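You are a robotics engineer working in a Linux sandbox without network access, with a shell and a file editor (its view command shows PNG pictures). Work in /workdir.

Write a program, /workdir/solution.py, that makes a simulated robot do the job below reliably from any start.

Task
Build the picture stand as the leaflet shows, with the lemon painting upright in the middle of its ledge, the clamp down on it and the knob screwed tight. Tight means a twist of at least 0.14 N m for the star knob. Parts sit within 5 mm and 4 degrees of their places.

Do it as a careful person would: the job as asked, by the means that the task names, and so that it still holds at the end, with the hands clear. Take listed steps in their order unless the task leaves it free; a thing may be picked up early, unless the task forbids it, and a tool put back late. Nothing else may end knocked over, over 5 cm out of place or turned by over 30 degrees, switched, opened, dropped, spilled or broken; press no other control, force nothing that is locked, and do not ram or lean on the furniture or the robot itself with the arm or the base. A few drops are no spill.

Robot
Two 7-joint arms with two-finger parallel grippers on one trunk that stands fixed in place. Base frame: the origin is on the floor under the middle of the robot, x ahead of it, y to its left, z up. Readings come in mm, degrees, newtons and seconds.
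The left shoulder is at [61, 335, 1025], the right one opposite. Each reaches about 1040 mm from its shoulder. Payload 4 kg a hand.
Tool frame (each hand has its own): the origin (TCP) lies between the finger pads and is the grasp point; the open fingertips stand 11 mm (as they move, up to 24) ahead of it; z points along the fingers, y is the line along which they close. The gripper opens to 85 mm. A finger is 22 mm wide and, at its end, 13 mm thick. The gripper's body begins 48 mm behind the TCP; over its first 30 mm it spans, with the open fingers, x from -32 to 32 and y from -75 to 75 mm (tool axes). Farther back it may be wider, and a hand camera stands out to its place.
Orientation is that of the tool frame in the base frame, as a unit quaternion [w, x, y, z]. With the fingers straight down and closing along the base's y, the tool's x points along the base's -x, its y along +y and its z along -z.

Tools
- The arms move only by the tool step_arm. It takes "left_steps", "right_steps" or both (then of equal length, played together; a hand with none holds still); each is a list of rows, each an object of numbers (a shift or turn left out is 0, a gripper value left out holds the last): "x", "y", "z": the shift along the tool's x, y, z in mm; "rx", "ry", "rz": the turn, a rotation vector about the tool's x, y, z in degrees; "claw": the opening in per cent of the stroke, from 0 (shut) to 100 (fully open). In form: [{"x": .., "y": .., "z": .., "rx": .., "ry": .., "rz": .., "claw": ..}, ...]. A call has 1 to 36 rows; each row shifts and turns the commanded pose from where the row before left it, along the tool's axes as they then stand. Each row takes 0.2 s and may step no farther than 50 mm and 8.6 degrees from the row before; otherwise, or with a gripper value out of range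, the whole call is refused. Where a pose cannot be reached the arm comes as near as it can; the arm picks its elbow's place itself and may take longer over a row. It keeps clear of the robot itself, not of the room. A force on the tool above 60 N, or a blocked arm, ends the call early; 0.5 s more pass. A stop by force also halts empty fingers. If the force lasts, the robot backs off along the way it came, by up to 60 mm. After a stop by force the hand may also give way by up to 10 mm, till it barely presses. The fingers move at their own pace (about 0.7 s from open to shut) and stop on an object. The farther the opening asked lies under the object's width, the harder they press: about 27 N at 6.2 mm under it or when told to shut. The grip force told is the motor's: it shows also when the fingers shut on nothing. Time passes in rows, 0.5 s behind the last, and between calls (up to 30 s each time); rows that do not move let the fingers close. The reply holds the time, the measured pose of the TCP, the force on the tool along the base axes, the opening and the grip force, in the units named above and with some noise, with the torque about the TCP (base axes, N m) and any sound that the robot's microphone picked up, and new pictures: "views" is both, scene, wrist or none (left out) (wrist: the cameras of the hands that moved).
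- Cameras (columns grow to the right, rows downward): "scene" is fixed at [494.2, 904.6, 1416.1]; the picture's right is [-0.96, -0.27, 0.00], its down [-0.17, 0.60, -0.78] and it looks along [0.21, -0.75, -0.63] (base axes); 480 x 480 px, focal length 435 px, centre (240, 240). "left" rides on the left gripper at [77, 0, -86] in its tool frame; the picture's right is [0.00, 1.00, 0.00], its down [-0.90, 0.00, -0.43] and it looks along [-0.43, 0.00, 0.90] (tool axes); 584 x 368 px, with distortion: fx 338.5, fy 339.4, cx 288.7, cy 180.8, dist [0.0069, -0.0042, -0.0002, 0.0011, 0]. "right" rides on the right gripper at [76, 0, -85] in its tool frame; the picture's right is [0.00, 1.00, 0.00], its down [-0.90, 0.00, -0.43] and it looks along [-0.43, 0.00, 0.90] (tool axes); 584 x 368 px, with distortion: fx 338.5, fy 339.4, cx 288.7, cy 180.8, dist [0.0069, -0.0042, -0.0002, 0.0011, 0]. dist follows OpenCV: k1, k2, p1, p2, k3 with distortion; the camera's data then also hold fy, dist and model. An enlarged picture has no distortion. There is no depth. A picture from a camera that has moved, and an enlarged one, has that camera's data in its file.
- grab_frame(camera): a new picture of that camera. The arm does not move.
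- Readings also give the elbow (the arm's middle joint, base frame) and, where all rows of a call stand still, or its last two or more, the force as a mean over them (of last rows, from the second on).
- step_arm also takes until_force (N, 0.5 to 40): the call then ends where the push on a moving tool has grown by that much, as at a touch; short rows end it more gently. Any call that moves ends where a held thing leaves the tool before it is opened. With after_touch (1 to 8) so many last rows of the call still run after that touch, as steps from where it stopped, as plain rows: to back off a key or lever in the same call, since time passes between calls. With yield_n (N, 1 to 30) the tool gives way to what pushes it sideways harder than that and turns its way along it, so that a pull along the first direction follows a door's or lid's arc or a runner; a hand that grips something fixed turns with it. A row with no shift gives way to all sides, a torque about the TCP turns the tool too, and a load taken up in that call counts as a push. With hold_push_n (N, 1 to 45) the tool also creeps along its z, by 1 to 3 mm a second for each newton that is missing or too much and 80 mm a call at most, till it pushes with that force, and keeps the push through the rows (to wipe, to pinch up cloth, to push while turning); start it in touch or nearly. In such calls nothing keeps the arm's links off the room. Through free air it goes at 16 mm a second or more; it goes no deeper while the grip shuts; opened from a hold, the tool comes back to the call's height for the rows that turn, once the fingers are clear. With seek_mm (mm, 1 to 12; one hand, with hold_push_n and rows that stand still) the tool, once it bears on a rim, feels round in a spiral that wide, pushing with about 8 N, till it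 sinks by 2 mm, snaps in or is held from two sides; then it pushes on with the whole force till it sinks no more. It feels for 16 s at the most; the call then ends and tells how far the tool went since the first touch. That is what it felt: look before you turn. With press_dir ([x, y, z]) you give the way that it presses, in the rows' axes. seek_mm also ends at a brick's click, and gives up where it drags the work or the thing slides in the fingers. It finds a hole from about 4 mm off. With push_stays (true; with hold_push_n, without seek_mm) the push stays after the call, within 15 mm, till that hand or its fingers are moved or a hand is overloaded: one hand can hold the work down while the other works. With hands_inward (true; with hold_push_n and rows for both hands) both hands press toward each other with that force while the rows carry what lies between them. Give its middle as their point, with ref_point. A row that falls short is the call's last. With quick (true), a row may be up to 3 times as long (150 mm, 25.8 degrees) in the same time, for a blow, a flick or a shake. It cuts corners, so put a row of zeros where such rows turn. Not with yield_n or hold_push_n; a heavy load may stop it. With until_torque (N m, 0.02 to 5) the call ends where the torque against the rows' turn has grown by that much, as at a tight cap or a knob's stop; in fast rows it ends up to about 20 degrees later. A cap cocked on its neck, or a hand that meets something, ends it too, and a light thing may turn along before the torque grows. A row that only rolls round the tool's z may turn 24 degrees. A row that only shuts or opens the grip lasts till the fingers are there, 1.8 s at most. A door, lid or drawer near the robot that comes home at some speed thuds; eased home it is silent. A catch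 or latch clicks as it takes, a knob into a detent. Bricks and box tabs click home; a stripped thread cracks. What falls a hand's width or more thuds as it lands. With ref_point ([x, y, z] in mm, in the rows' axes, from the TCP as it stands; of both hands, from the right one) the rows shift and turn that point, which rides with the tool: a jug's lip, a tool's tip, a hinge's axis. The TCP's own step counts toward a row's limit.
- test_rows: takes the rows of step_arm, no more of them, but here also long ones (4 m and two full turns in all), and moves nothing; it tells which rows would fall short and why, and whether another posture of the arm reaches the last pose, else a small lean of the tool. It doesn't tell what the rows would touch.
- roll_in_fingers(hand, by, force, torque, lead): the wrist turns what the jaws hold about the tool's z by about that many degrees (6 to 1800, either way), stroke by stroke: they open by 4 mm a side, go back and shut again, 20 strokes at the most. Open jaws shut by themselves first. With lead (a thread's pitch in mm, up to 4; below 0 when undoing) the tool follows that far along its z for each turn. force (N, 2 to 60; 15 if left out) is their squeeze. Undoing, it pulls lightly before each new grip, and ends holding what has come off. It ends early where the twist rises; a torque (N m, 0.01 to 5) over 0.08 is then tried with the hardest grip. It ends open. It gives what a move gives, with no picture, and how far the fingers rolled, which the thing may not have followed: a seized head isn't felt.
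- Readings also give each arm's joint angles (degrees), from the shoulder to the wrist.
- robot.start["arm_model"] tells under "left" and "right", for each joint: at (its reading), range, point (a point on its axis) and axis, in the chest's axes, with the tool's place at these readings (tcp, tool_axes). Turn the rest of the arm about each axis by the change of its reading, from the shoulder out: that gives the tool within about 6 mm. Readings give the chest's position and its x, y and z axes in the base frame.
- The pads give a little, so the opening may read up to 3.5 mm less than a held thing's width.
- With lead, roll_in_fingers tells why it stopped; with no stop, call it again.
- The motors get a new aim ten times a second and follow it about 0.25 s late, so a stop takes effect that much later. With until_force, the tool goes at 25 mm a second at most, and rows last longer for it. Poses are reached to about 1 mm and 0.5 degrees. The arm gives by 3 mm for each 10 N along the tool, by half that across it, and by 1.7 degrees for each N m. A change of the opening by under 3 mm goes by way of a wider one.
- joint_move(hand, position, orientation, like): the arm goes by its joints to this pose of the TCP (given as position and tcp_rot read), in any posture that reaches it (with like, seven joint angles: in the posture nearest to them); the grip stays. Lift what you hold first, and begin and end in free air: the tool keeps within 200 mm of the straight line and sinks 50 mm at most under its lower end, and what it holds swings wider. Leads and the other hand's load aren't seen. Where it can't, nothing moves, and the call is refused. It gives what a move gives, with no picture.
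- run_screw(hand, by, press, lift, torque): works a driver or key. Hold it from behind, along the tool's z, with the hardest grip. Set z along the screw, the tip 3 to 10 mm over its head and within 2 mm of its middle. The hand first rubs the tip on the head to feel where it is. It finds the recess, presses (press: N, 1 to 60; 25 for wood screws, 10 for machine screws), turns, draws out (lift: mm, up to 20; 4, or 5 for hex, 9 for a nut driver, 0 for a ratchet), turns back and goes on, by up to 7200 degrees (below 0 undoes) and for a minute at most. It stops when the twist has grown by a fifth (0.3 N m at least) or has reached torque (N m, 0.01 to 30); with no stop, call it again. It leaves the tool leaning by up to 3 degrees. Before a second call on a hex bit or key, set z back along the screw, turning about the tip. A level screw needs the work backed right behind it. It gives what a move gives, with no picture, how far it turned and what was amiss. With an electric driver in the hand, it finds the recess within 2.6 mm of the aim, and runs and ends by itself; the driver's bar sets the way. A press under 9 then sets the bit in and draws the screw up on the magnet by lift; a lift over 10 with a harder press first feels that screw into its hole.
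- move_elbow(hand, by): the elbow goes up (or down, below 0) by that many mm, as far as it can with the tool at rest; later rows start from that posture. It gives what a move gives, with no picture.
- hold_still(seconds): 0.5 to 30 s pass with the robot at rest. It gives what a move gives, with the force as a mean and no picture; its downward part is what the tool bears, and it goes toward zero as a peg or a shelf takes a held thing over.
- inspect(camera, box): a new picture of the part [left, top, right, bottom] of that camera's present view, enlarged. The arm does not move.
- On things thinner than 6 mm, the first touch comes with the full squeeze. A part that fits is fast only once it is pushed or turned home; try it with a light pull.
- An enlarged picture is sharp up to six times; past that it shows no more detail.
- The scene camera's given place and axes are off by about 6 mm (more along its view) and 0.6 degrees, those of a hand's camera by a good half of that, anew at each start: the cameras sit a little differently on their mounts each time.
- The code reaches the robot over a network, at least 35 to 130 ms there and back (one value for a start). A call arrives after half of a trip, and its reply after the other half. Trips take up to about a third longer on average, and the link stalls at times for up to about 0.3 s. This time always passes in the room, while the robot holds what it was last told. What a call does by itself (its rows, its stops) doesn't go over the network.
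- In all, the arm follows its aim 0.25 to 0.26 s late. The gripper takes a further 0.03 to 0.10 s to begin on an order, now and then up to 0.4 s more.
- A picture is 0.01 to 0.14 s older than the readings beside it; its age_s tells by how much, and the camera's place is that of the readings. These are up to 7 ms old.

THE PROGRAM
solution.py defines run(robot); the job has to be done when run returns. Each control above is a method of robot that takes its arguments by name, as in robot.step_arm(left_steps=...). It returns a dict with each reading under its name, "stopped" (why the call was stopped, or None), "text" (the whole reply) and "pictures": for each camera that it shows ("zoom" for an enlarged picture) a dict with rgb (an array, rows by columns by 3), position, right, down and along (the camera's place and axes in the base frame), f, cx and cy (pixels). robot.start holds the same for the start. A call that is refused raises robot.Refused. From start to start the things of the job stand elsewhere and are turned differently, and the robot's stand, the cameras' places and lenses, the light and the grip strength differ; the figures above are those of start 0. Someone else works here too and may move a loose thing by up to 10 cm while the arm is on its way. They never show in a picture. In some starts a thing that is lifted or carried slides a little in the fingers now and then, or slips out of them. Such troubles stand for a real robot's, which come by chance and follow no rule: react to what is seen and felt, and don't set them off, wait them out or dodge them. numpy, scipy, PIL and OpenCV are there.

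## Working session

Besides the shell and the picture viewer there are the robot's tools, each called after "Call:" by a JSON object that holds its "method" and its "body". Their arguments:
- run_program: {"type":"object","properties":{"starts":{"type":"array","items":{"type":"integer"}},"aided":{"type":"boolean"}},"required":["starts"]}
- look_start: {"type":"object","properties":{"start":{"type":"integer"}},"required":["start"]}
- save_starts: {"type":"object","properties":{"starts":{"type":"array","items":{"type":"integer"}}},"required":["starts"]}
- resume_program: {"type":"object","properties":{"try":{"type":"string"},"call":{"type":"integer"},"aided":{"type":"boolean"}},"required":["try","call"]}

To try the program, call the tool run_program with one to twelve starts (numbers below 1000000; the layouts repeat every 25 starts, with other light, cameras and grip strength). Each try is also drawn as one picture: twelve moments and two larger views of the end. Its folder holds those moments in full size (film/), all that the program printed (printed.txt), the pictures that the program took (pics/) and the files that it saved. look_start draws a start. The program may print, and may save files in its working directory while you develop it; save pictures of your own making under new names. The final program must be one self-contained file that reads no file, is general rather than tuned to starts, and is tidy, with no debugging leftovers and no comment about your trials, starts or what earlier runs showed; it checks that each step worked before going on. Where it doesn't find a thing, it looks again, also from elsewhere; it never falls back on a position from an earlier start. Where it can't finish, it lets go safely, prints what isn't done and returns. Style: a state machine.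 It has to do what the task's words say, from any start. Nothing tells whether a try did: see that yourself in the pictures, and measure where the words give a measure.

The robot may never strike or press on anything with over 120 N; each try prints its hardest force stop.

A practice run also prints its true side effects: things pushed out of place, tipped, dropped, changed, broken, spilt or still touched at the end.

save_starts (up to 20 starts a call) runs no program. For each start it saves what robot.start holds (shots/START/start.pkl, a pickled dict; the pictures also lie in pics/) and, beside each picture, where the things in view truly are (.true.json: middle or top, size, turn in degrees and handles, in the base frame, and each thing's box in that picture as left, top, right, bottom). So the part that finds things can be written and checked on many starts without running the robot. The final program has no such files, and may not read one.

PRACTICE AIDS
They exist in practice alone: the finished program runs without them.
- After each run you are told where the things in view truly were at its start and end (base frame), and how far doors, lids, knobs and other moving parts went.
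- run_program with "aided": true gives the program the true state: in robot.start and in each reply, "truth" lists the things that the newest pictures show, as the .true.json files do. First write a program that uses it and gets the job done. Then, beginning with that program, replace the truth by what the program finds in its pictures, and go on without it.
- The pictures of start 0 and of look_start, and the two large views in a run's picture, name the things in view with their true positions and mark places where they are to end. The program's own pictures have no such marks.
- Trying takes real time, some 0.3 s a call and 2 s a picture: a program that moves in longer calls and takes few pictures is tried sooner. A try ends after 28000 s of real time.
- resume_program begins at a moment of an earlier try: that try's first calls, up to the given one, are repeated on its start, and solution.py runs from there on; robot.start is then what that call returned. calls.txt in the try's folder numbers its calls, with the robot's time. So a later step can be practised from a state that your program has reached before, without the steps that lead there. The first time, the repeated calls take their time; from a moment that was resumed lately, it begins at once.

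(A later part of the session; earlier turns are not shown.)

```bash
cd /workdir; wc -l dev/*.py; cat build.sh; cat runs/013_start1/printed.txt | head -300
```

```text
    86 dev/a_geom.py
    97 dev/b_kin.py
   126 dev/c_boxes.py
   170 dev/d_plan.py
   142 dev/e_arm.py
   150 dev/f_pic.py
    91 dev/g_shape.py
   223 dev/h_parts.py
   149 dev/i_fit.py
   208 dev/j_find.py
   148 dev/k_cell.py
   313 dev/l_grasp.py
    41 dev/lib0.py
   126 dev/m_eyes.py
   180 dev/n_hands.py
    66 dev/o_main.py
    57 dev/off.py
    69 dev/t_collect.py
    51 dev/t_exp1.py
    17 dev/t_exp2.py
    15 dev/t_survey.py
    63 dev/y_dev.py
  2588 total
#!/bin/bash
# usage: build.sh letters [extra files]
cd /workdir/dev; L=$1; shift
cat $(for ((i=0;i<${#L};i++)); do ls ${L:$i:1}_*.py; done) "$@" > ../solution.py
python3 -c "import ast;ast.parse(open('/workdir/solution.py').read())"; wc -l ../solution.py
[0] t=0 cpu=4 survey
table -0.26656128349370606 0.3268131741755683 [ 1.05 -2.38 -3.86 -0.13  0.32 -0.13  1.48 -2.55 -0.57  0.07  0.28  0.17 -0.  ]
    base [0.85]
    painting [0.82]
    ledge [0.85, 0.49]
    mast [0.83, 0.77, 0.59, 0.62, 0.63]
    rail [0.86]
    right post [0.8, 0.75, 0.65, 0.6]
    left post [0.75, 0.6]
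    clamp [0.69]
    knob [0.69, 0.39]
    block [0.76]
[32] t=71 cpu=29 search
[32] t=71 cpu=29 choose_site
site [630.  75.] -90 350 []
site [612.  75.] -90 347 []
site [625.  67.] -83 309 []
site [645.  75.] -87 333 []
site [618.  83.] -97 369 []
[32] t=71 cpu=67 choose_move
[32] t=71 cpu=67 take base left cost 4 w 52 grasp [ -2. -28.  39.] [ 0.3 -0.2 -0.9] [625.  67.]
    confirm base 960 0.77 0.76 [ 0.34 -0.07 -0.    0.    0.   -0.01]
[41] t=119 cpu=67 set_down
   [51 step_arm] STOP stopped in row 9 (left hand): the force on the tool changed by as much as was asked; the commanded pose now lies on the row's line, as far along as the tool got
    confirm base 2698 0.7 0.64 [-0.8  -0.22 -0.   -0.    0.    0.24]
[57] t=154 cpu=78 search
[57] t=154 cpu=78 choose_move
[57] t=154 cpu=78 take mast left cost 21 w 28 grasp [  0. -18. 100.] [0. 1. 0.] fits
    confirm mast 398 0.91 0.91 [0.22 0.   0.7  0.   0.04 0.  ]
[66] t=172 cpu=78 insert
    [70] base 0.80 [0. 0.4 0.1]
    [76] base 0.74 [-0.1 -0.3 -0.1]; HELD mast 715 0.77 0.66 d[ 0.6 0.3 1.4 0.9 0.1 -0.1] at[ 0.5 1.1 60.8 0.  0.  0.8]
    [80] base 0.75 [-0.1 -0.2 0. ]; HELD mast 793 0.76 0.64 d[-3.6 0.2 0.6 0.2 -0.8 0.1] at[-0.6 -1. 33.6 -0.9 0.3 0.1]
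   [82 step_arm] STOP stopped in row 24 (left hand): the force on the tool changed by as much as was asked; the commanded pose now lies on the row's line, as far along as the tool got
    at mast 0.9 stopped in row 24 (left hand): the force on the tool changed by as much as was asked; the commanded pose now lies on the row's line, as far along as the tool got [0.3 1.4 1.6]
    [86] base 0.78 [0.1 0.1 0. ]; HELD mast 630 0.77 0.67 d[-0.  0.1 -0.1 -0.  0.1 0. ] at[ 0.4 0.2 0.9 0.1 -0.1 0.1]
    [92] base 0.78 [0.1 0.3 0. ]; mast 684 0.75 0.63 [ 0.2 -0.2 0.9 -1.  0.  1. ]
    seated mast 1.0 1.5
[92] t=211 cpu=83 choose_move
[92] t=211 cpu=83 take right post left cost 19 w 20 grasp [  0. -19.  85.] [0. 1. 0.] fits
    confirm right post 380 0.69 0.66 [ 0.16  0.    0.51  0.   -0.02  0.  ]
[105] t=238 cpu=84 insert
    [108] base 0.67 [-0.5 0.1 0. ]; mast 563 0.75 0.75 [ 0.2 -0.2 0.9 -0.8 -0.  2.2]
    [115] base 0.69 [ 0. -0.1 -0. ]; mast 899 0.68 0.64 [ 0.2 -0.3 0.9 -0.9 0.1 1.4]; HELD right post 612 0.80 0.73 d[ 1.1 0.  0.3 -0.1 -0.1 0. ] at[ 0.5 0.7 61.  0.1 -0. -0.2]
    [119] base 0.70 [-0.1 -0.2 0. ]; mast 768 0.71 0.70 [ 0.1 0.3 0.9 -0.7 0.2 2.1]; HELD right post 668 0.80 0.71 d[ 0.2 0.  0.1 -0.  0.  0. ] at[-0.1 0. 37.5 0.  0. -0.2]
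    at right post 0.4 None [0.  1.  6.4]
    [125] base 0.68 [-0.2 -0.1 -0. ]; mast 668 0.78 0.70 [ 0.2 -0.1 0.9 -0.8 0.1 2.5]; HELD right post 632 0.73 0.66 d[ 0.2 0.1 -0.2 -0. -0.1 -0.1] at[ 0.6 0.1 0.6 0.3 -0.2 -0.2]
    [131] base 0.73 [0.1 0.4 0. ]; right post 721 0.76 0.70 [ 0.7 -0.3 0.8 -1.  0.  0.1]
    seated right post 1.1 1.0
[131] t=272 cpu=89 choose_move
[131] t=272 cpu=90 take left post left cost 47 w 20 grasp [  0. -20. 110.] [0.  1.  0.3] fits
    confirm left post 424 0.73 0.72 [ 0.19  0.    0.44  0.   -0.09  0.  ]
[145] t=298 cpu=90 insert
    [149] base 0.57 [-0.3 0.4 -0. ]; right post 420 0.68 0.45 [ 0.4 -0.2 0.9 -1.4 -0.3 0. ]
    [155] base 0.53 [ 1.1 0.1 -0.1]; right post 434 0.69 0.50 [ 0.1 -0.2 1. -1.8 -0.5 -0.1]; HELD left post 894 0.69 0.62 d[-0.7 -0.3 1.9 -0.4 4.4 -0.2] at[-1.3 9.6 61.3 4.2 0. -0.2]
    [162] base 0.53 [-0.1 -0.  0.1]; right post 438 0.71 0.52 [-0.1 -0.4 1.1 -1.9 -0.6 -0.2]; HELD left post 834 0.67 0.62 d[ 0.1 -0.1 -0.6 -0.2 0.  0. ] at[-0.2 0.1 37.1 0.5 0. -0.7]
   [164 step_arm] STOP stopped in row 11 (left hand): the force on the tool changed by as much as was asked; the commanded pose now lies on the row's line, as far along as the tool got
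    at left post 25.7 stopped in row 11 (left hand): the force on the tool changed by as much as was asked; the commanded pose now lies on the row's line, as far along as the tool got [-0.2  0.2 -0.4]
    [169] base 0.54 [-0.1 0.1 0. ]; right post 437 0.72 0.51 [-0.3 -0.4 1.3 -2. -0.7 -0.2]; HELD left post 903 0.67 0.61 d[ 0.1 -0.  0. -0.3 -0.3 0.1] at[ 0.2 -1. 34.9 -0.2 -0.1 -0.2]
   [171 step_arm] STOP stopped in row 24 (left hand): the force on the tool changed by as much as was asked; the commanded pose now lies on the row's line, as far along as the tool got
    at left post 0.0 stopped in row 24 (left hand): the force on the tool changed by as much as was asked; the commanded pose now lies on the row's line, as far along as the tool got [0.3 1.1 0.3]
    [175] base 0.57 [ 0.3 -0.5 -0.1]; right post 437 0.71 0.52 [-0.4 -0.3 1.5 -2.2 -0.7 -0.2]; HELD left post 623 0.68 0.64 d[-0.8 -0.1 0.1 -0.1 -0.  0. ] at[-0.7 0.4 -0.6 0.  0.3 0.2]
    [181] base 0.66 [-0.1 -0.2 -0.1]; mast 447 0.39 0.18 [-1.2 -2.7 1.1 -0.8 -0.6 0.3]; left post 810 0.68 0.61 [-0.4 0.1 -1.2 -0.3 0. -1.1]
    seated left post 1.2 1.2
[181] t=342 cpu=94 choose_move
[181] t=342 cpu=109 take ledge left cost 9 w 52 grasp [  0. -11.  35.] [ 0.   0.9 -0.5] [616. 347.]
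    confirm ledge 783 0.78 0.66 [ 0.52  0.29 -0.   -0.    0.   -0.  ]
[195] t=395 cpu=112 set_down
Traceback (most recent call last):
  File "solution.py", line 2338, in run
    b.work(getattr(b,name))
    ~~~~~~^^^^^^^^^^^^^^^^^
  File "solution.py", line 2226, in work
    state = state()
  File "solution.py", line 2265, in set_down
    self.hands.set_down(self.plan)
    ~~~~~~~~~~~~~~~~~~~^^^^^^^^^^^
  File "solution.py", line 2111, in set_down
    self.bring(plan, np.concatenate([part.shape.boxes.at(T).corners() for T in (plan.way[0], place)]))
    ~~~~~~~~~~^^^^^^^^^^^^^^^^^^^^^^^^^^^^^^^^^^^^^^^^^^^^^^^^^^^^^^^^^^^^^^^^^^^^^^^^^^^^^^^^^^^^^^^^
  File "solution.py", line 2099, in bring
    if not self.eyes.watch(eye, points, across, sweep, sweep):
           ~~~~~~~~~~~~~~~^^^^^^^^^^^^^^^^^^^^^^^^^^^^^^^^^^^
  File "solution.py", line 2029, in watch
    return self.cell.go_to_any(arm, np.concatenate(poses), np.concatenate(costs), keep_clear=keep_clear)
           ~~~~~~~~~~~~~~~~~~~^^^^^^^^^^^^^^^^^^^^^^^^^^^^^^^^^^^^^^^^^^^^^^^^^^^^^^^^^^^^^^^^^^^^^^^^^^
  File "solution.py", line 1548, in go_to_any
    self.travel(arm, free[0])
    ~~~~~~~~~~~^^^^^^^^^^^^^^
  File "solution.py", line 1522, in travel
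    raise Trouble(f"no free way for the {arm.name} arm")
<run_path>.Trouble: no free way for the right arm
```

```bash
cd /workdir/dev; cat a_geom.py b_kin.py c_boxes.py d_plan.py
```

```text
import itertools
from contextlib import contextmanager
from dataclasses import dataclass
from functools import partial

import cv2
import numpy as np
from scipy import ndimage
from scipy.spatial import ConvexHull
from scipy.spatial.transform import Rotation

HANDS = ("left", "right")
EX, EY, EZ = np.eye(3)
TABLE_HEIGHT = 740.0


# ---------------------------------------------------------------- geometry

def unit(v):
    v = np.asarray(v, float)
    return v / (np.linalg.norm(v, axis=-1, keepdims=True) + 1e-12)


def rot(axis, degrees=1.0):
    """Rotation by the vector axis * degrees."""
    return Rotation.from_rotvec(np.radians(np.asarray(axis, float) * degrees)).as_matrix()


def rotvec(R):
    return np.degrees(Rotation.from_matrix(R).as_rotvec())


def frame(p=(0, 0, 0), R=None):
    T = np.eye(4)
    T[:3, 3] = p
    if R is not None:
        T[:3, :3] = R
    return T


def turn(axis, degrees):
    return frame(R=rot(axis, degrees))


def shift(x=0.0, y=0.0, z=0.0):
    return frame((x, y, z))


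def moved(T, d):
    """T displaced by the base-frame vector d."""
    return frame(T[:3, 3] + d, T[:3, :3])


def inv(T):
    return frame(-T[:3, :3].T @ T[:3, 3], T[:3, :3].T)


def apply(T, points):
    return np.asarray(points, float) @ T[:3, :3].T + T[:3, 3]


def tool_frame(p, along, closing):
    z = unit(along)
    y = unit(closing - z * (z @ closing))
    return frame(p, np.stack([np.cross(y, z), y, z], 1))


def difference(A, B):
    """Distance in mm and angle in degrees between two poses."""
    return (np.linalg.norm(A[:3, 3] - B[:3, 3]),
            np.linalg.norm(rotvec(A[:3, :3].T @ B[:3, :3])))


def between(A, B, t):
    w = rotvec(A[:3, :3].T @ B[:3, :3])
    return frame(A[:3, 3] + t * (B[:3, 3] - A[:3, 3]), A[:3, :3] @ rot(w, t))


def heading(T):
    return np.degrees(np.arctan2(T[1, 0], T[0, 0]))


def wrap(degrees):
    return (degrees + 180.0) % 360.0 - 180.0


# -------------------------------------------------------------- kinematics

def spin(angle, about_z):
    c, s = np.cos(angle), np.sin(angle)
    R = np.zeros(angle.shape + (3, 3))
    i, j, k = (0, 1, 2) if about_z else (2, 0, 1)
    R[..., i, i] = R[..., j, j] = c
    R[..., j, i], R[..., i, j], R[..., k, k] = s, -s, 1.0
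    return R


def euler_zyz(R, sign):
    b = sign * np.arccos(np.clip(R[:, 2, 2], -1, 1))
    a = np.arctan2(sign * R[:, 1, 2], sign * R[:, 0, 2])
    c = np.arctan2(sign * R[:, 2, 1], -sign * R[:, 2, 0])
    return a, b, c


class Kinematics:
    """A z-y-z-y-z-y-z arm; its spare freedom is the elbow's swivel angle."""

    def __init__(self, model, chest):
        T, points, axes = np.eye(4), [], []
        for p, a, at in zip(model["point"], model["axis"], model["at"]):
            points.append(apply(T, p))
            axes.append(T[:3, :3] @ unit(a))
            R = rot(unit(a), -at)
            T = T @ frame(np.array(p) - R @ p, R)
        points = np.array(points + [apply(T, model["tcp"])]) + chest
        self.root, self.links = points[0], np.diff(points, axis=0)
        self.sign = np.array([np.sign(a[1] + a[2]) for a in axes])
        self.tool = np.round(T[:3, :3] @ np.array(model["tool_axes"]).T)
        self.low, self.high = np.array(model["range"], float).T
        self.shoulder = np.array([*points[0, :2], points[1, 2]])
        self.upper, self.fore, self.hand = np.diff(points[[1, 3, 5, 7], 2])

    def forward(self, q, with_axes=False):
        """Tool poses (n, 4, 4) and joint points (n, 8, 3) for joint angles (n, 7)."""
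        th = np.radians(np.atleast_2d(q)) * self.sign
        R = np.eye(3)
        points, axes = [np.tile(self.root, (len(th), 1))], []
        for i in range(7):
            R = R @ spin(th[:, i], i % 2 == 0)
            axes.append(R[:, :, 2 - i % 2] * self.sign[i])
            points.append(points[-1] + R @ self.links[i])
        T = np.tile(np.eye(4), (len(th), 1, 1))
        T[:, :3, :3], T[:, :3, 3] = R @ self.tool, points[-1]
        points = np.stack(points, 1)
        return (T, points, np.stack(axes, 1)) if with_axes else (T, points)

    def swivel_axes(self, wrist):
        u = unit(wrist - self.shoulder)
        up = unit(EZ - u * u[:, 2:])
        return u, up, np.cross(u, up)

    def swivel(self, q):
        points = self.forward(q)[1]
        _, up, side = self.swivel_axes(points[:, 5])
        e = points[:, 3] - self.shoulder
        return np.degrees(np.arctan2((e * side).sum(1), (e * up).sum(1)))

    def inverse(self, T, swivel, flip):
        """Joint angles for poses (n, 4, 4), swivels and wrist flips; nan where out of reach."""
        psi = np.radians(swivel)[:, None]
        R = T[:, :3, :3] @ self.tool.T
        aim = T[:, :3, 3].copy()
        for _ in range(3):
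            wrist = aim - self.hand * R[:, :, 2]
            d = np.linalg.norm(wrist - self.shoulder, axis=1, keepdims=True)
            d = np.clip(d, 150.0, self.upper + self.fore - 0.5)
            u, up, side = self.swivel_axes(wrist)
            a = (d * d + self.upper ** 2 - self.fore ** 2) / (2 * d)
            elbow = a * u + np.sqrt(self.upper ** 2 - a * a) * (np.cos(psi) * up + np.sin(psi) * side)
            z3, z5 = unit(elbow), unit(d * u - elbow)
            y = unit(np.cross(z3, z5))
            R3 = np.stack([np.cross(y, z3), y, z3], 2)
            bend = np.arccos(np.clip((z3 * z5).sum(1), -1, 1))
            R4 = R3 @ spin(bend, False)
            th = np.stack([*euler_zyz(R3, 1.0), bend,
                           *euler_zyz(R4.transpose(0, 2, 1) @ R, flip)], 1)
            q = np.degrees(th) * self.sign
            miss = T[:, :3, 3] - self.forward(q)[0][:, :3, 3]
            aim += miss
        q[np.linalg.norm(miss, axis=1) > 3.0] = np.nan
        return q

    def margin(self, q):
        """Degrees to the nearest joint limit; a nearly straight elbow counts as one."""
        low = self.low + np.array([0, 0, 0, 12, 0, 0, 0])
        return np.nan_to_num(np.minimum(q - low, self.high - q).min(-1), nan=-99.0)

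    def jacobian(self, q):
        T, points, axes = self.forward(q, True)
        lever = np.cross(axes, T[:, None, :3, 3] - points[:, :7])
        return np.concatenate([lever, axes * 300.0], 2).transpose(0, 2, 1)


# ------------------------------------------------------------------ solids

class Boxes:
    """Oriented boxes with rounded margins; centres and axes may carry a batch axis."""

    def __init__(self, centre, axes, half, radius):
        self.centre, self.axes, self.half, self.radius = centre, axes, half, radius

    @staticmethod
    def of(spans, radius=0.0):
        """From rows (x0, x1, y0, y1, z0, z1)."""
        s = np.array(spans, float).reshape(-1, 3, 2)
        return Boxes(s.mean(2), np.tile(np.eye(3), (len(s), 1, 1)),
                     np.abs(s[..., 1] - s[..., 0]) / 2, np.zeros(len(s)) + radius)

    @staticmethod
    def join(groups):
        groups = list(groups) or [Boxes.of([])]
        return Boxes(np.concatenate([g.centre for g in groups], -2),
                     np.concatenate([g.axes for g in groups], -3),
                     np.concatenate([g.half for g in groups]),
                     np.concatenate([g.radius for g in groups]))

    def at(self, T):
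        R = T[..., None, :3, :3]
        centre = (R @ self.centre[..., None])[..., 0] + T[..., None, :3, 3]
        return Boxes(centre, R @ self.axes, self.half, self.radius)

    def grown(self, by):
        return Boxes(self.centre, self.axes, self.half, self.radius + by)

    def some(self, which):
        return Boxes(self.centre[which], self.axes[which], self.half[which], self.radius[which])

    def item(self, i):
        return Boxes(self.centre[i], self.axes[i], self.half, self.radius)

    def corners(self):
        signs = np.array(list(itertools.product((-1, 1), repeat=3)))
        local = signs * self.half[:, None]
        return (self.centre[:, None] + local @ self.axes.transpose(0, 2, 1)).reshape(-1, 3)


def gap(moving, fixed, cap=40.0):
    """Least distance, up to cap, from each batch item of moving to the fixed boxes."""
    n = len(moving.centre)
    out = np.full(n, cap)
    if not len(fixed.half) or not n:
        return out
    if n > 600:
        return np.concatenate([gap(moving.item(slice(i, i + 600)), fixed, cap) for i in range(0, n, 600)])
    to_local = fixed.axes.transpose(1, 0, 2).reshape(3, -1)
    local = (moving.centre @ to_local).reshape(n, -1, len(fixed.half), 3)
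    local -= np.einsum("bi,bij->bj", fixed.centre, fixed.axes)
    outside = np.maximum(np.abs(local) - fixed.half, 0.0)
    reach = np.linalg.norm(moving.half, axis=1) + moving.radius + cap
    i, a, b = np.nonzero((outside ** 2).sum(-1) < (reach[:, None] + fixed.radius) ** 2)
    if not len(i):
        return out
    t, ha, hb = local[i, a, b], moving.half[a], fixed.half[b]
    A = moving.axes[i, a].transpose(0, 2, 1) @ fixed.axes[b]
    near = np.clip(t, -hb, hb)
    for _ in range(3):
        own = t + np.einsum("ki,kij->kj", np.clip(np.einsum("kij,kj->ki", A, near - t), -ha, ha), A)
        near = np.clip(own, -hb, hb)
    eye = np.broadcast_to(np.eye(3), A.shape)
    crossed = np.cross(A[:, :, None], eye[:, None]).reshape(-1, 9, 3)
    axes = np.concatenate([A, eye, crossed, (own - near)[:, None]], 1)
    size = np.linalg.norm(axes, axis=2)
    apart = (np.abs(axes @ t[..., None]) - np.abs(axes) @ hb[..., None]
             - np.abs(axes @ A.transpose(0, 2, 1)) @ ha[..., None])[..., 0]
    apart = np.where(size > 1e-3, apart / np.maximum(size, 1e-3), -1e3).max(1)
    np.minimum.at(out, i, apart - moving.radius[a] - fixed.radius[b])
    return out


def hidden(eye, points, boxes, shrink=0.0):
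    """Which points the boxes hide from the eye."""
    if not len(boxes.half) or not len(points):
        return np.zeros(len(points), bool)
    half = boxes.half + boxes.radius[:, None] * 0.9 - shrink
    o = np.einsum("bi,bij->bj", eye - boxes.centre, boxes.axes)
    d = ((points - eye) @ boxes.axes.transpose(1, 0, 2).reshape(3, -1)).reshape(len(points), -1, 3)
    d = 1.0 / np.where(np.abs(d) < 1e-9, 1e-9, d)
    t0, t1 = (-half - o) * d, (half - o) * d
    enter, leave = np.minimum(t0, t1).max(2), np.maximum(t0, t1).min(2)
    return ((enter < leave) & (enter > 0) & (enter < 1)).any(1)


def fingertip(opening):
    """How far the fingertips stand ahead of the TCP."""
    return 24.0 - 57.0 * (1.0 - np.sqrt(1.0 - ((opening / 2.0 - 6.0) / 57.0) ** 2))


def finger_boxes(opening):
    h, t = opening / 2.0, fingertip(opening)
    return Boxes.of([(x0, x1, s * y0, s * y1, z0, z1) for s in (1, -1)
                     for x0, x1, y0, y1, z0, z1 in ((-11, 11, h, h + 13, t - 38, t),
                                                    (-15, 15, h, h + 31, t - 58, t - 37),
                                                    (-20, 20, 58, 76, -60, -32))])


PALM = Boxes.of([(-20, 20, -76, 76, -92, -56), (-20, 20, -40, 40, -60, -46),
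                 (-56, -30, -18, 18, -120, -80), (58, 100, -17, 17, -122, -80),
                 (30, 82, -50, 50, -167, -140)])
WRIST = Boxes.of([(-12, 12, -12, 12, -240, -122)], 25.0)
TRUNK = Boxes.of([(-170, 170, -430, 430, 600, 760), (-130, -20, -45, 45, 700, 1900)])


def hand_boxes(opening):
    return Boxes.join([finger_boxes(opening), PALM, WRIST])


def limb_boxes(kin, points):
    """Capsules for forearm, elbow, wrist, wrist link, upper arm and base column."""
    ends = ((3, 5), (3, 3), (5, 5), (5, 6), (1, 3), (0, 1))
    a, b = (points[:, [e[k] for e in ends]] for k in (0, 1))
    b[:, 3] = (a[:, 3] + b[:, 3]) / 2
    axes = np.zeros(a.shape + (3,))
    axes[..., 2] = z = unit(b - a + 1e-6 * EZ)
    axes[..., 0] = x = unit(np.cross(z, (0.36, 0.48, 0.8)))
    axes[..., 1] = np.cross(z, x)
    half = np.array([kin.fore, 0, 0, 84.0, kin.upper, 130.0])[:, None] * EZ / 2
    return Boxes((a + b) / 2, axes, half, np.array([48.0, 66.0, 58.0, 44.0, 54.0, 54.0]))


# ---------------------------------------------------------- motion planning

SWIVELS = np.arange(-90.0, 91.0, 15.0)
JOINT_COST = np.array([1.0, 1.0, 0.7, 0.8, 0.6, 0.7, 0.45])


class Space:
    """Where one arm may go among fixed obstacles, with a given opening and load."""

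    def __init__(self, kin, obstacles, robot, opening=85.0, load=None):
        self.kin, self.obstacles, self.robot = kin, obstacles, robot
        self.hand = hand_boxes(opening)
        self.tool = self.hand if load is None else Boxes.join([self.hand, load])
        self.above_table = obstacles.some(obstacles.centre[:, 2] > TABLE_HEIGHT)

    def clearance(self, q, cap=40.0, with_tool=True):
        """Room in mm; the links and the rest of the robot get an extra margin."""
        q = np.atleast_2d(q)
        if len(q) > 300:
            return np.concatenate([self.clearance(q[i:i + 300], cap, with_tool) for i in range(0, len(q), 300)])
        T, points = self.kin.forward(q)
        limbs, tool = limb_boxes(self.kin, points), self.tool.at(T)
        outer = Boxes(limbs.centre[:, :4], limbs.axes[:, :4], limbs.half[:4], limbs.radius[:4])
        room = gap(Boxes.join([tool] * with_tool + [limbs.grown(8.0)]), self.obstacles, cap)
        room = np.minimum(room, gap(Boxes.join([tool, outer]), self.robot, cap + 15.0) - 15.0)
        shoulder, upper = points[:, 1:2], points[:, 3:4] - points[:, 1:2]
        along = np.clip(((tool.centre - shoulder) * upper).sum(2, keepdims=True) / self.kin.upper ** 2, -0.7, 1)
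        own = np.linalg.norm(tool.centre - shoulder - along * upper, axis=2)
        return np.minimum(room, (own - np.linalg.norm(self.tool.half, axis=1) - 70.0).min(1))

    def within_reach(self, poses):
        wrist = poses[:, :3, 3] - self.kin.hand * poses[:, :3, 2]
        return np.linalg.norm(wrist - self.kin.shoulder, axis=1) < self.kin.upper + self.kin.fore - 5.0

    def postures(self, poses, margin=6.0):
        """All postures for poses (n, 4, 4) as (index of the pose, joints, swivel, flip)."""
        index, swivel, flip = (g.ravel() for g in np.meshgrid(np.arange(len(poses)), SWIVELS, (1.0, -1.0)))
        ok = self.within_reach(poses)[index]
        index, swivel, flip = index[ok], swivel[ok], flip[ok]
        q = self.kin.inverse(poses[index], swivel, flip) if len(index) else np.zeros((0, 7))
        ok = self.kin.margin(q) > margin
        return index[ok], q[ok], swivel[ok], flip[ok]

    def follow(self, q, poses):
        """Joint tracks (n, m, 7) along poses (n, m, 4, 4) with least joint motion; nan if lost."""
        q, track = q.copy(), []
        for k in range(poses.shape[1]):
            for _ in range(3):
                T = self.kin.forward(q)[0]
                w = Rotation.from_matrix(poses[:, k, :3, :3] @ T[:, :3, :3].transpose(0, 2, 1)).as_rotvec()
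                e = np.concatenate([poses[:, k, :3, 3] - T[:, :3, 3], 300.0 * w], 1)
                J = self.kin.jacobian(q)
                Jt = J.transpose(0, 2, 1)
                q = q + np.degrees(Jt @ np.linalg.solve(J @ Jt + 25.0 * np.eye(6), e[..., None]))[..., 0]
            track.append(np.where(np.linalg.norm(e, axis=1, keepdims=True) < 2.0, q, np.nan))
        return np.stack(track, 1)

    def tracks(self, paths, near=None):
        """For each tool path (n, m, 4, 4) that the arm can follow: (its index, a cost, the joint track).

        Near holds a posture for each path that its track should stay close to.
        """
        if not len(paths):
            return []
        index, q, swivel, _ = self.postures(paths[:, 0], 8.0)
        if not len(q):
            return []
        track = np.concatenate([q[:, None], self.follow(q, paths[index, 1:])], 1)
        margin = self.kin.margin(track).min(1)
        cost = np.maximum(25.0 - margin, 0.0) + 0.12 * np.abs(swivel)
        cost += 0.3 * np.maximum(20.0 - np.abs(track[..., 5]).min(1), 0.0)
        cost += 0.1 * np.abs(np.diff(track, axis=1)).max(2).sum(1)
        if near is not None:
            cost += 0.05 * np.linalg.norm((q - near[index]) * JOINT_COST, axis=1)
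        found = []
        for i in np.unique(index[margin > 6.0]):
            rows = np.flatnonzero((index == i) & (margin > 6.0))
            for row in rows[np.argsort(cost[rows])][:8]:
                room = self.clearance(track[row, ::2], 30.0, False).min()
                if room > 8.0 and self.clearance(q[row], 10.0)[0] > 6.0:
                    found.append((i, cost[row] + 0.5 * (30.0 - room), track[row]))
                    if room > 25.0:
                        break
        return found

    def segment_free(self, a, b, need):
        """The room asked for grows from what the ends have to the full need."""
        steps = max(2, int(np.abs(b - a) @ (0.5, 0.5, 0.4, 0.4, 0.25, 0.25, 0.15)) + 2)
        q = np.linspace(a, b, steps)
        return all((self.clearance(part, 30.0) >= need(part)).all()
                   for part in (q[::4], q[2::4], q[1::2]) if len(part))

    def route(self, start, goal, rng, room=22.0):
        """A list of joint waypoints from start to goal, or None."""
        ends = np.array([start, goal])
        have = np.minimum(self.clearance(ends) - 1.5, room)

        def need(q):
            away = np.abs(q[:, None] - ends).max(2)
            return np.minimum((have + 0.6 * away).min(1), room)

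        if self.segment_free(start, goal, need):
            return [goal]
        path = self.detour(start, goal, rng, need) or self.grow_trees(start, goal, rng, need)
        if path is None:
            return None
        i, short = 0, []
        while i < len(path) - 1:
            i = next(j for j in range(len(path) - 1, i, -1)
                     if j == i + 1 or self.segment_free(path[i], path[j], need))
            short.append(path[i])
        return short

    def detour(self, start, goal, rng, need):
        spread = np.array([25.0, 25.0, 25.0, 25.0, 25.0, 25.0, 20.0]) * rng.uniform(0.3, 1.5, (400, 1))
        via = start + rng.uniform(0.0, 1.0, (400, 1)) * (goal - start) + spread * rng.normal(size=(400, 7))
        via = via[self.kin.margin(via) > 5.0]
        via = via[self.clearance(via) >= 35.0]
        cost = sum(np.linalg.norm((via - q) * JOINT_COST, axis=1) for q in (start, goal))
        for q in via[np.argsort(cost)[:40]]:
            if self.segment_free(start, q, need) and self.segment_free(q, goal, need):
                return [start, q, goal]
        return None

    def grow_trees(self, start, goal, rng, need):
        trees = [([start], [-1]), ([goal], [-1])]
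        low = np.maximum(np.minimum(start, goal) - 70.0, self.kin.low + 5.0)
        high = np.minimum(np.maximum(start, goal) + 70.0, self.kin.high - 5.0)

        def extend(tree, target):
            i = int(np.argmin(np.linalg.norm((np.array(tree[0]) - target) * JOINT_COST, axis=1)))
            d = target - tree[0][i]
            q = tree[0][i] + d * min(1.0, 25.0 / (np.linalg.norm(d * JOINT_COST) + 1e-9))
            if not self.segment_free(tree[0][i], q, need):
                return None
            tree[0].append(q)
            tree[1].append(i)
            return q

        def branch(tree):
            i = len(tree[0]) - 1
            while i >= 0:
                yield tree[0][i]
                i = tree[1][i]

        for k in range(1200):
            q = extend(trees[k % 2], rng.uniform(low, high))
            while q is not None:
                reached = extend(trees[1 - k % 2], q)
                if reached is None:
                    break
                if np.allclose(reached, q):
                    return list(branch(trees[0]))[::-1] + list(branch(trees[1]))[1:]
        return None

    def astray(self, q, wanted):
        """Whether posture q differs from the wanted one by more than a roll of joints in line."""
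        points = self.kin.forward(np.array([q, wanted]))[1]
        return np.linalg.norm(points[0] - points[1], axis=1).max() > 90.0 or np.abs(q - wanted).max() > 90.0

    def legs(self, a, b):
        """Cuts a joint segment till the tool stays near the straight line on each leg."""
        p = self.kin.forward(np.linspace(a, b, 13))[0][:, :3, 3]
        astray = np.linalg.norm(p - np.linspace(p[0], p[-1], 13), axis=1).max()
        if astray < 110.0 and p[:, 2].min() > min(p[0, 2], p[-1, 2]) - 25.0:
            return [b]
        middle = (a + b) / 2
        return self.legs(a, middle) + self.legs(middle, b)
```

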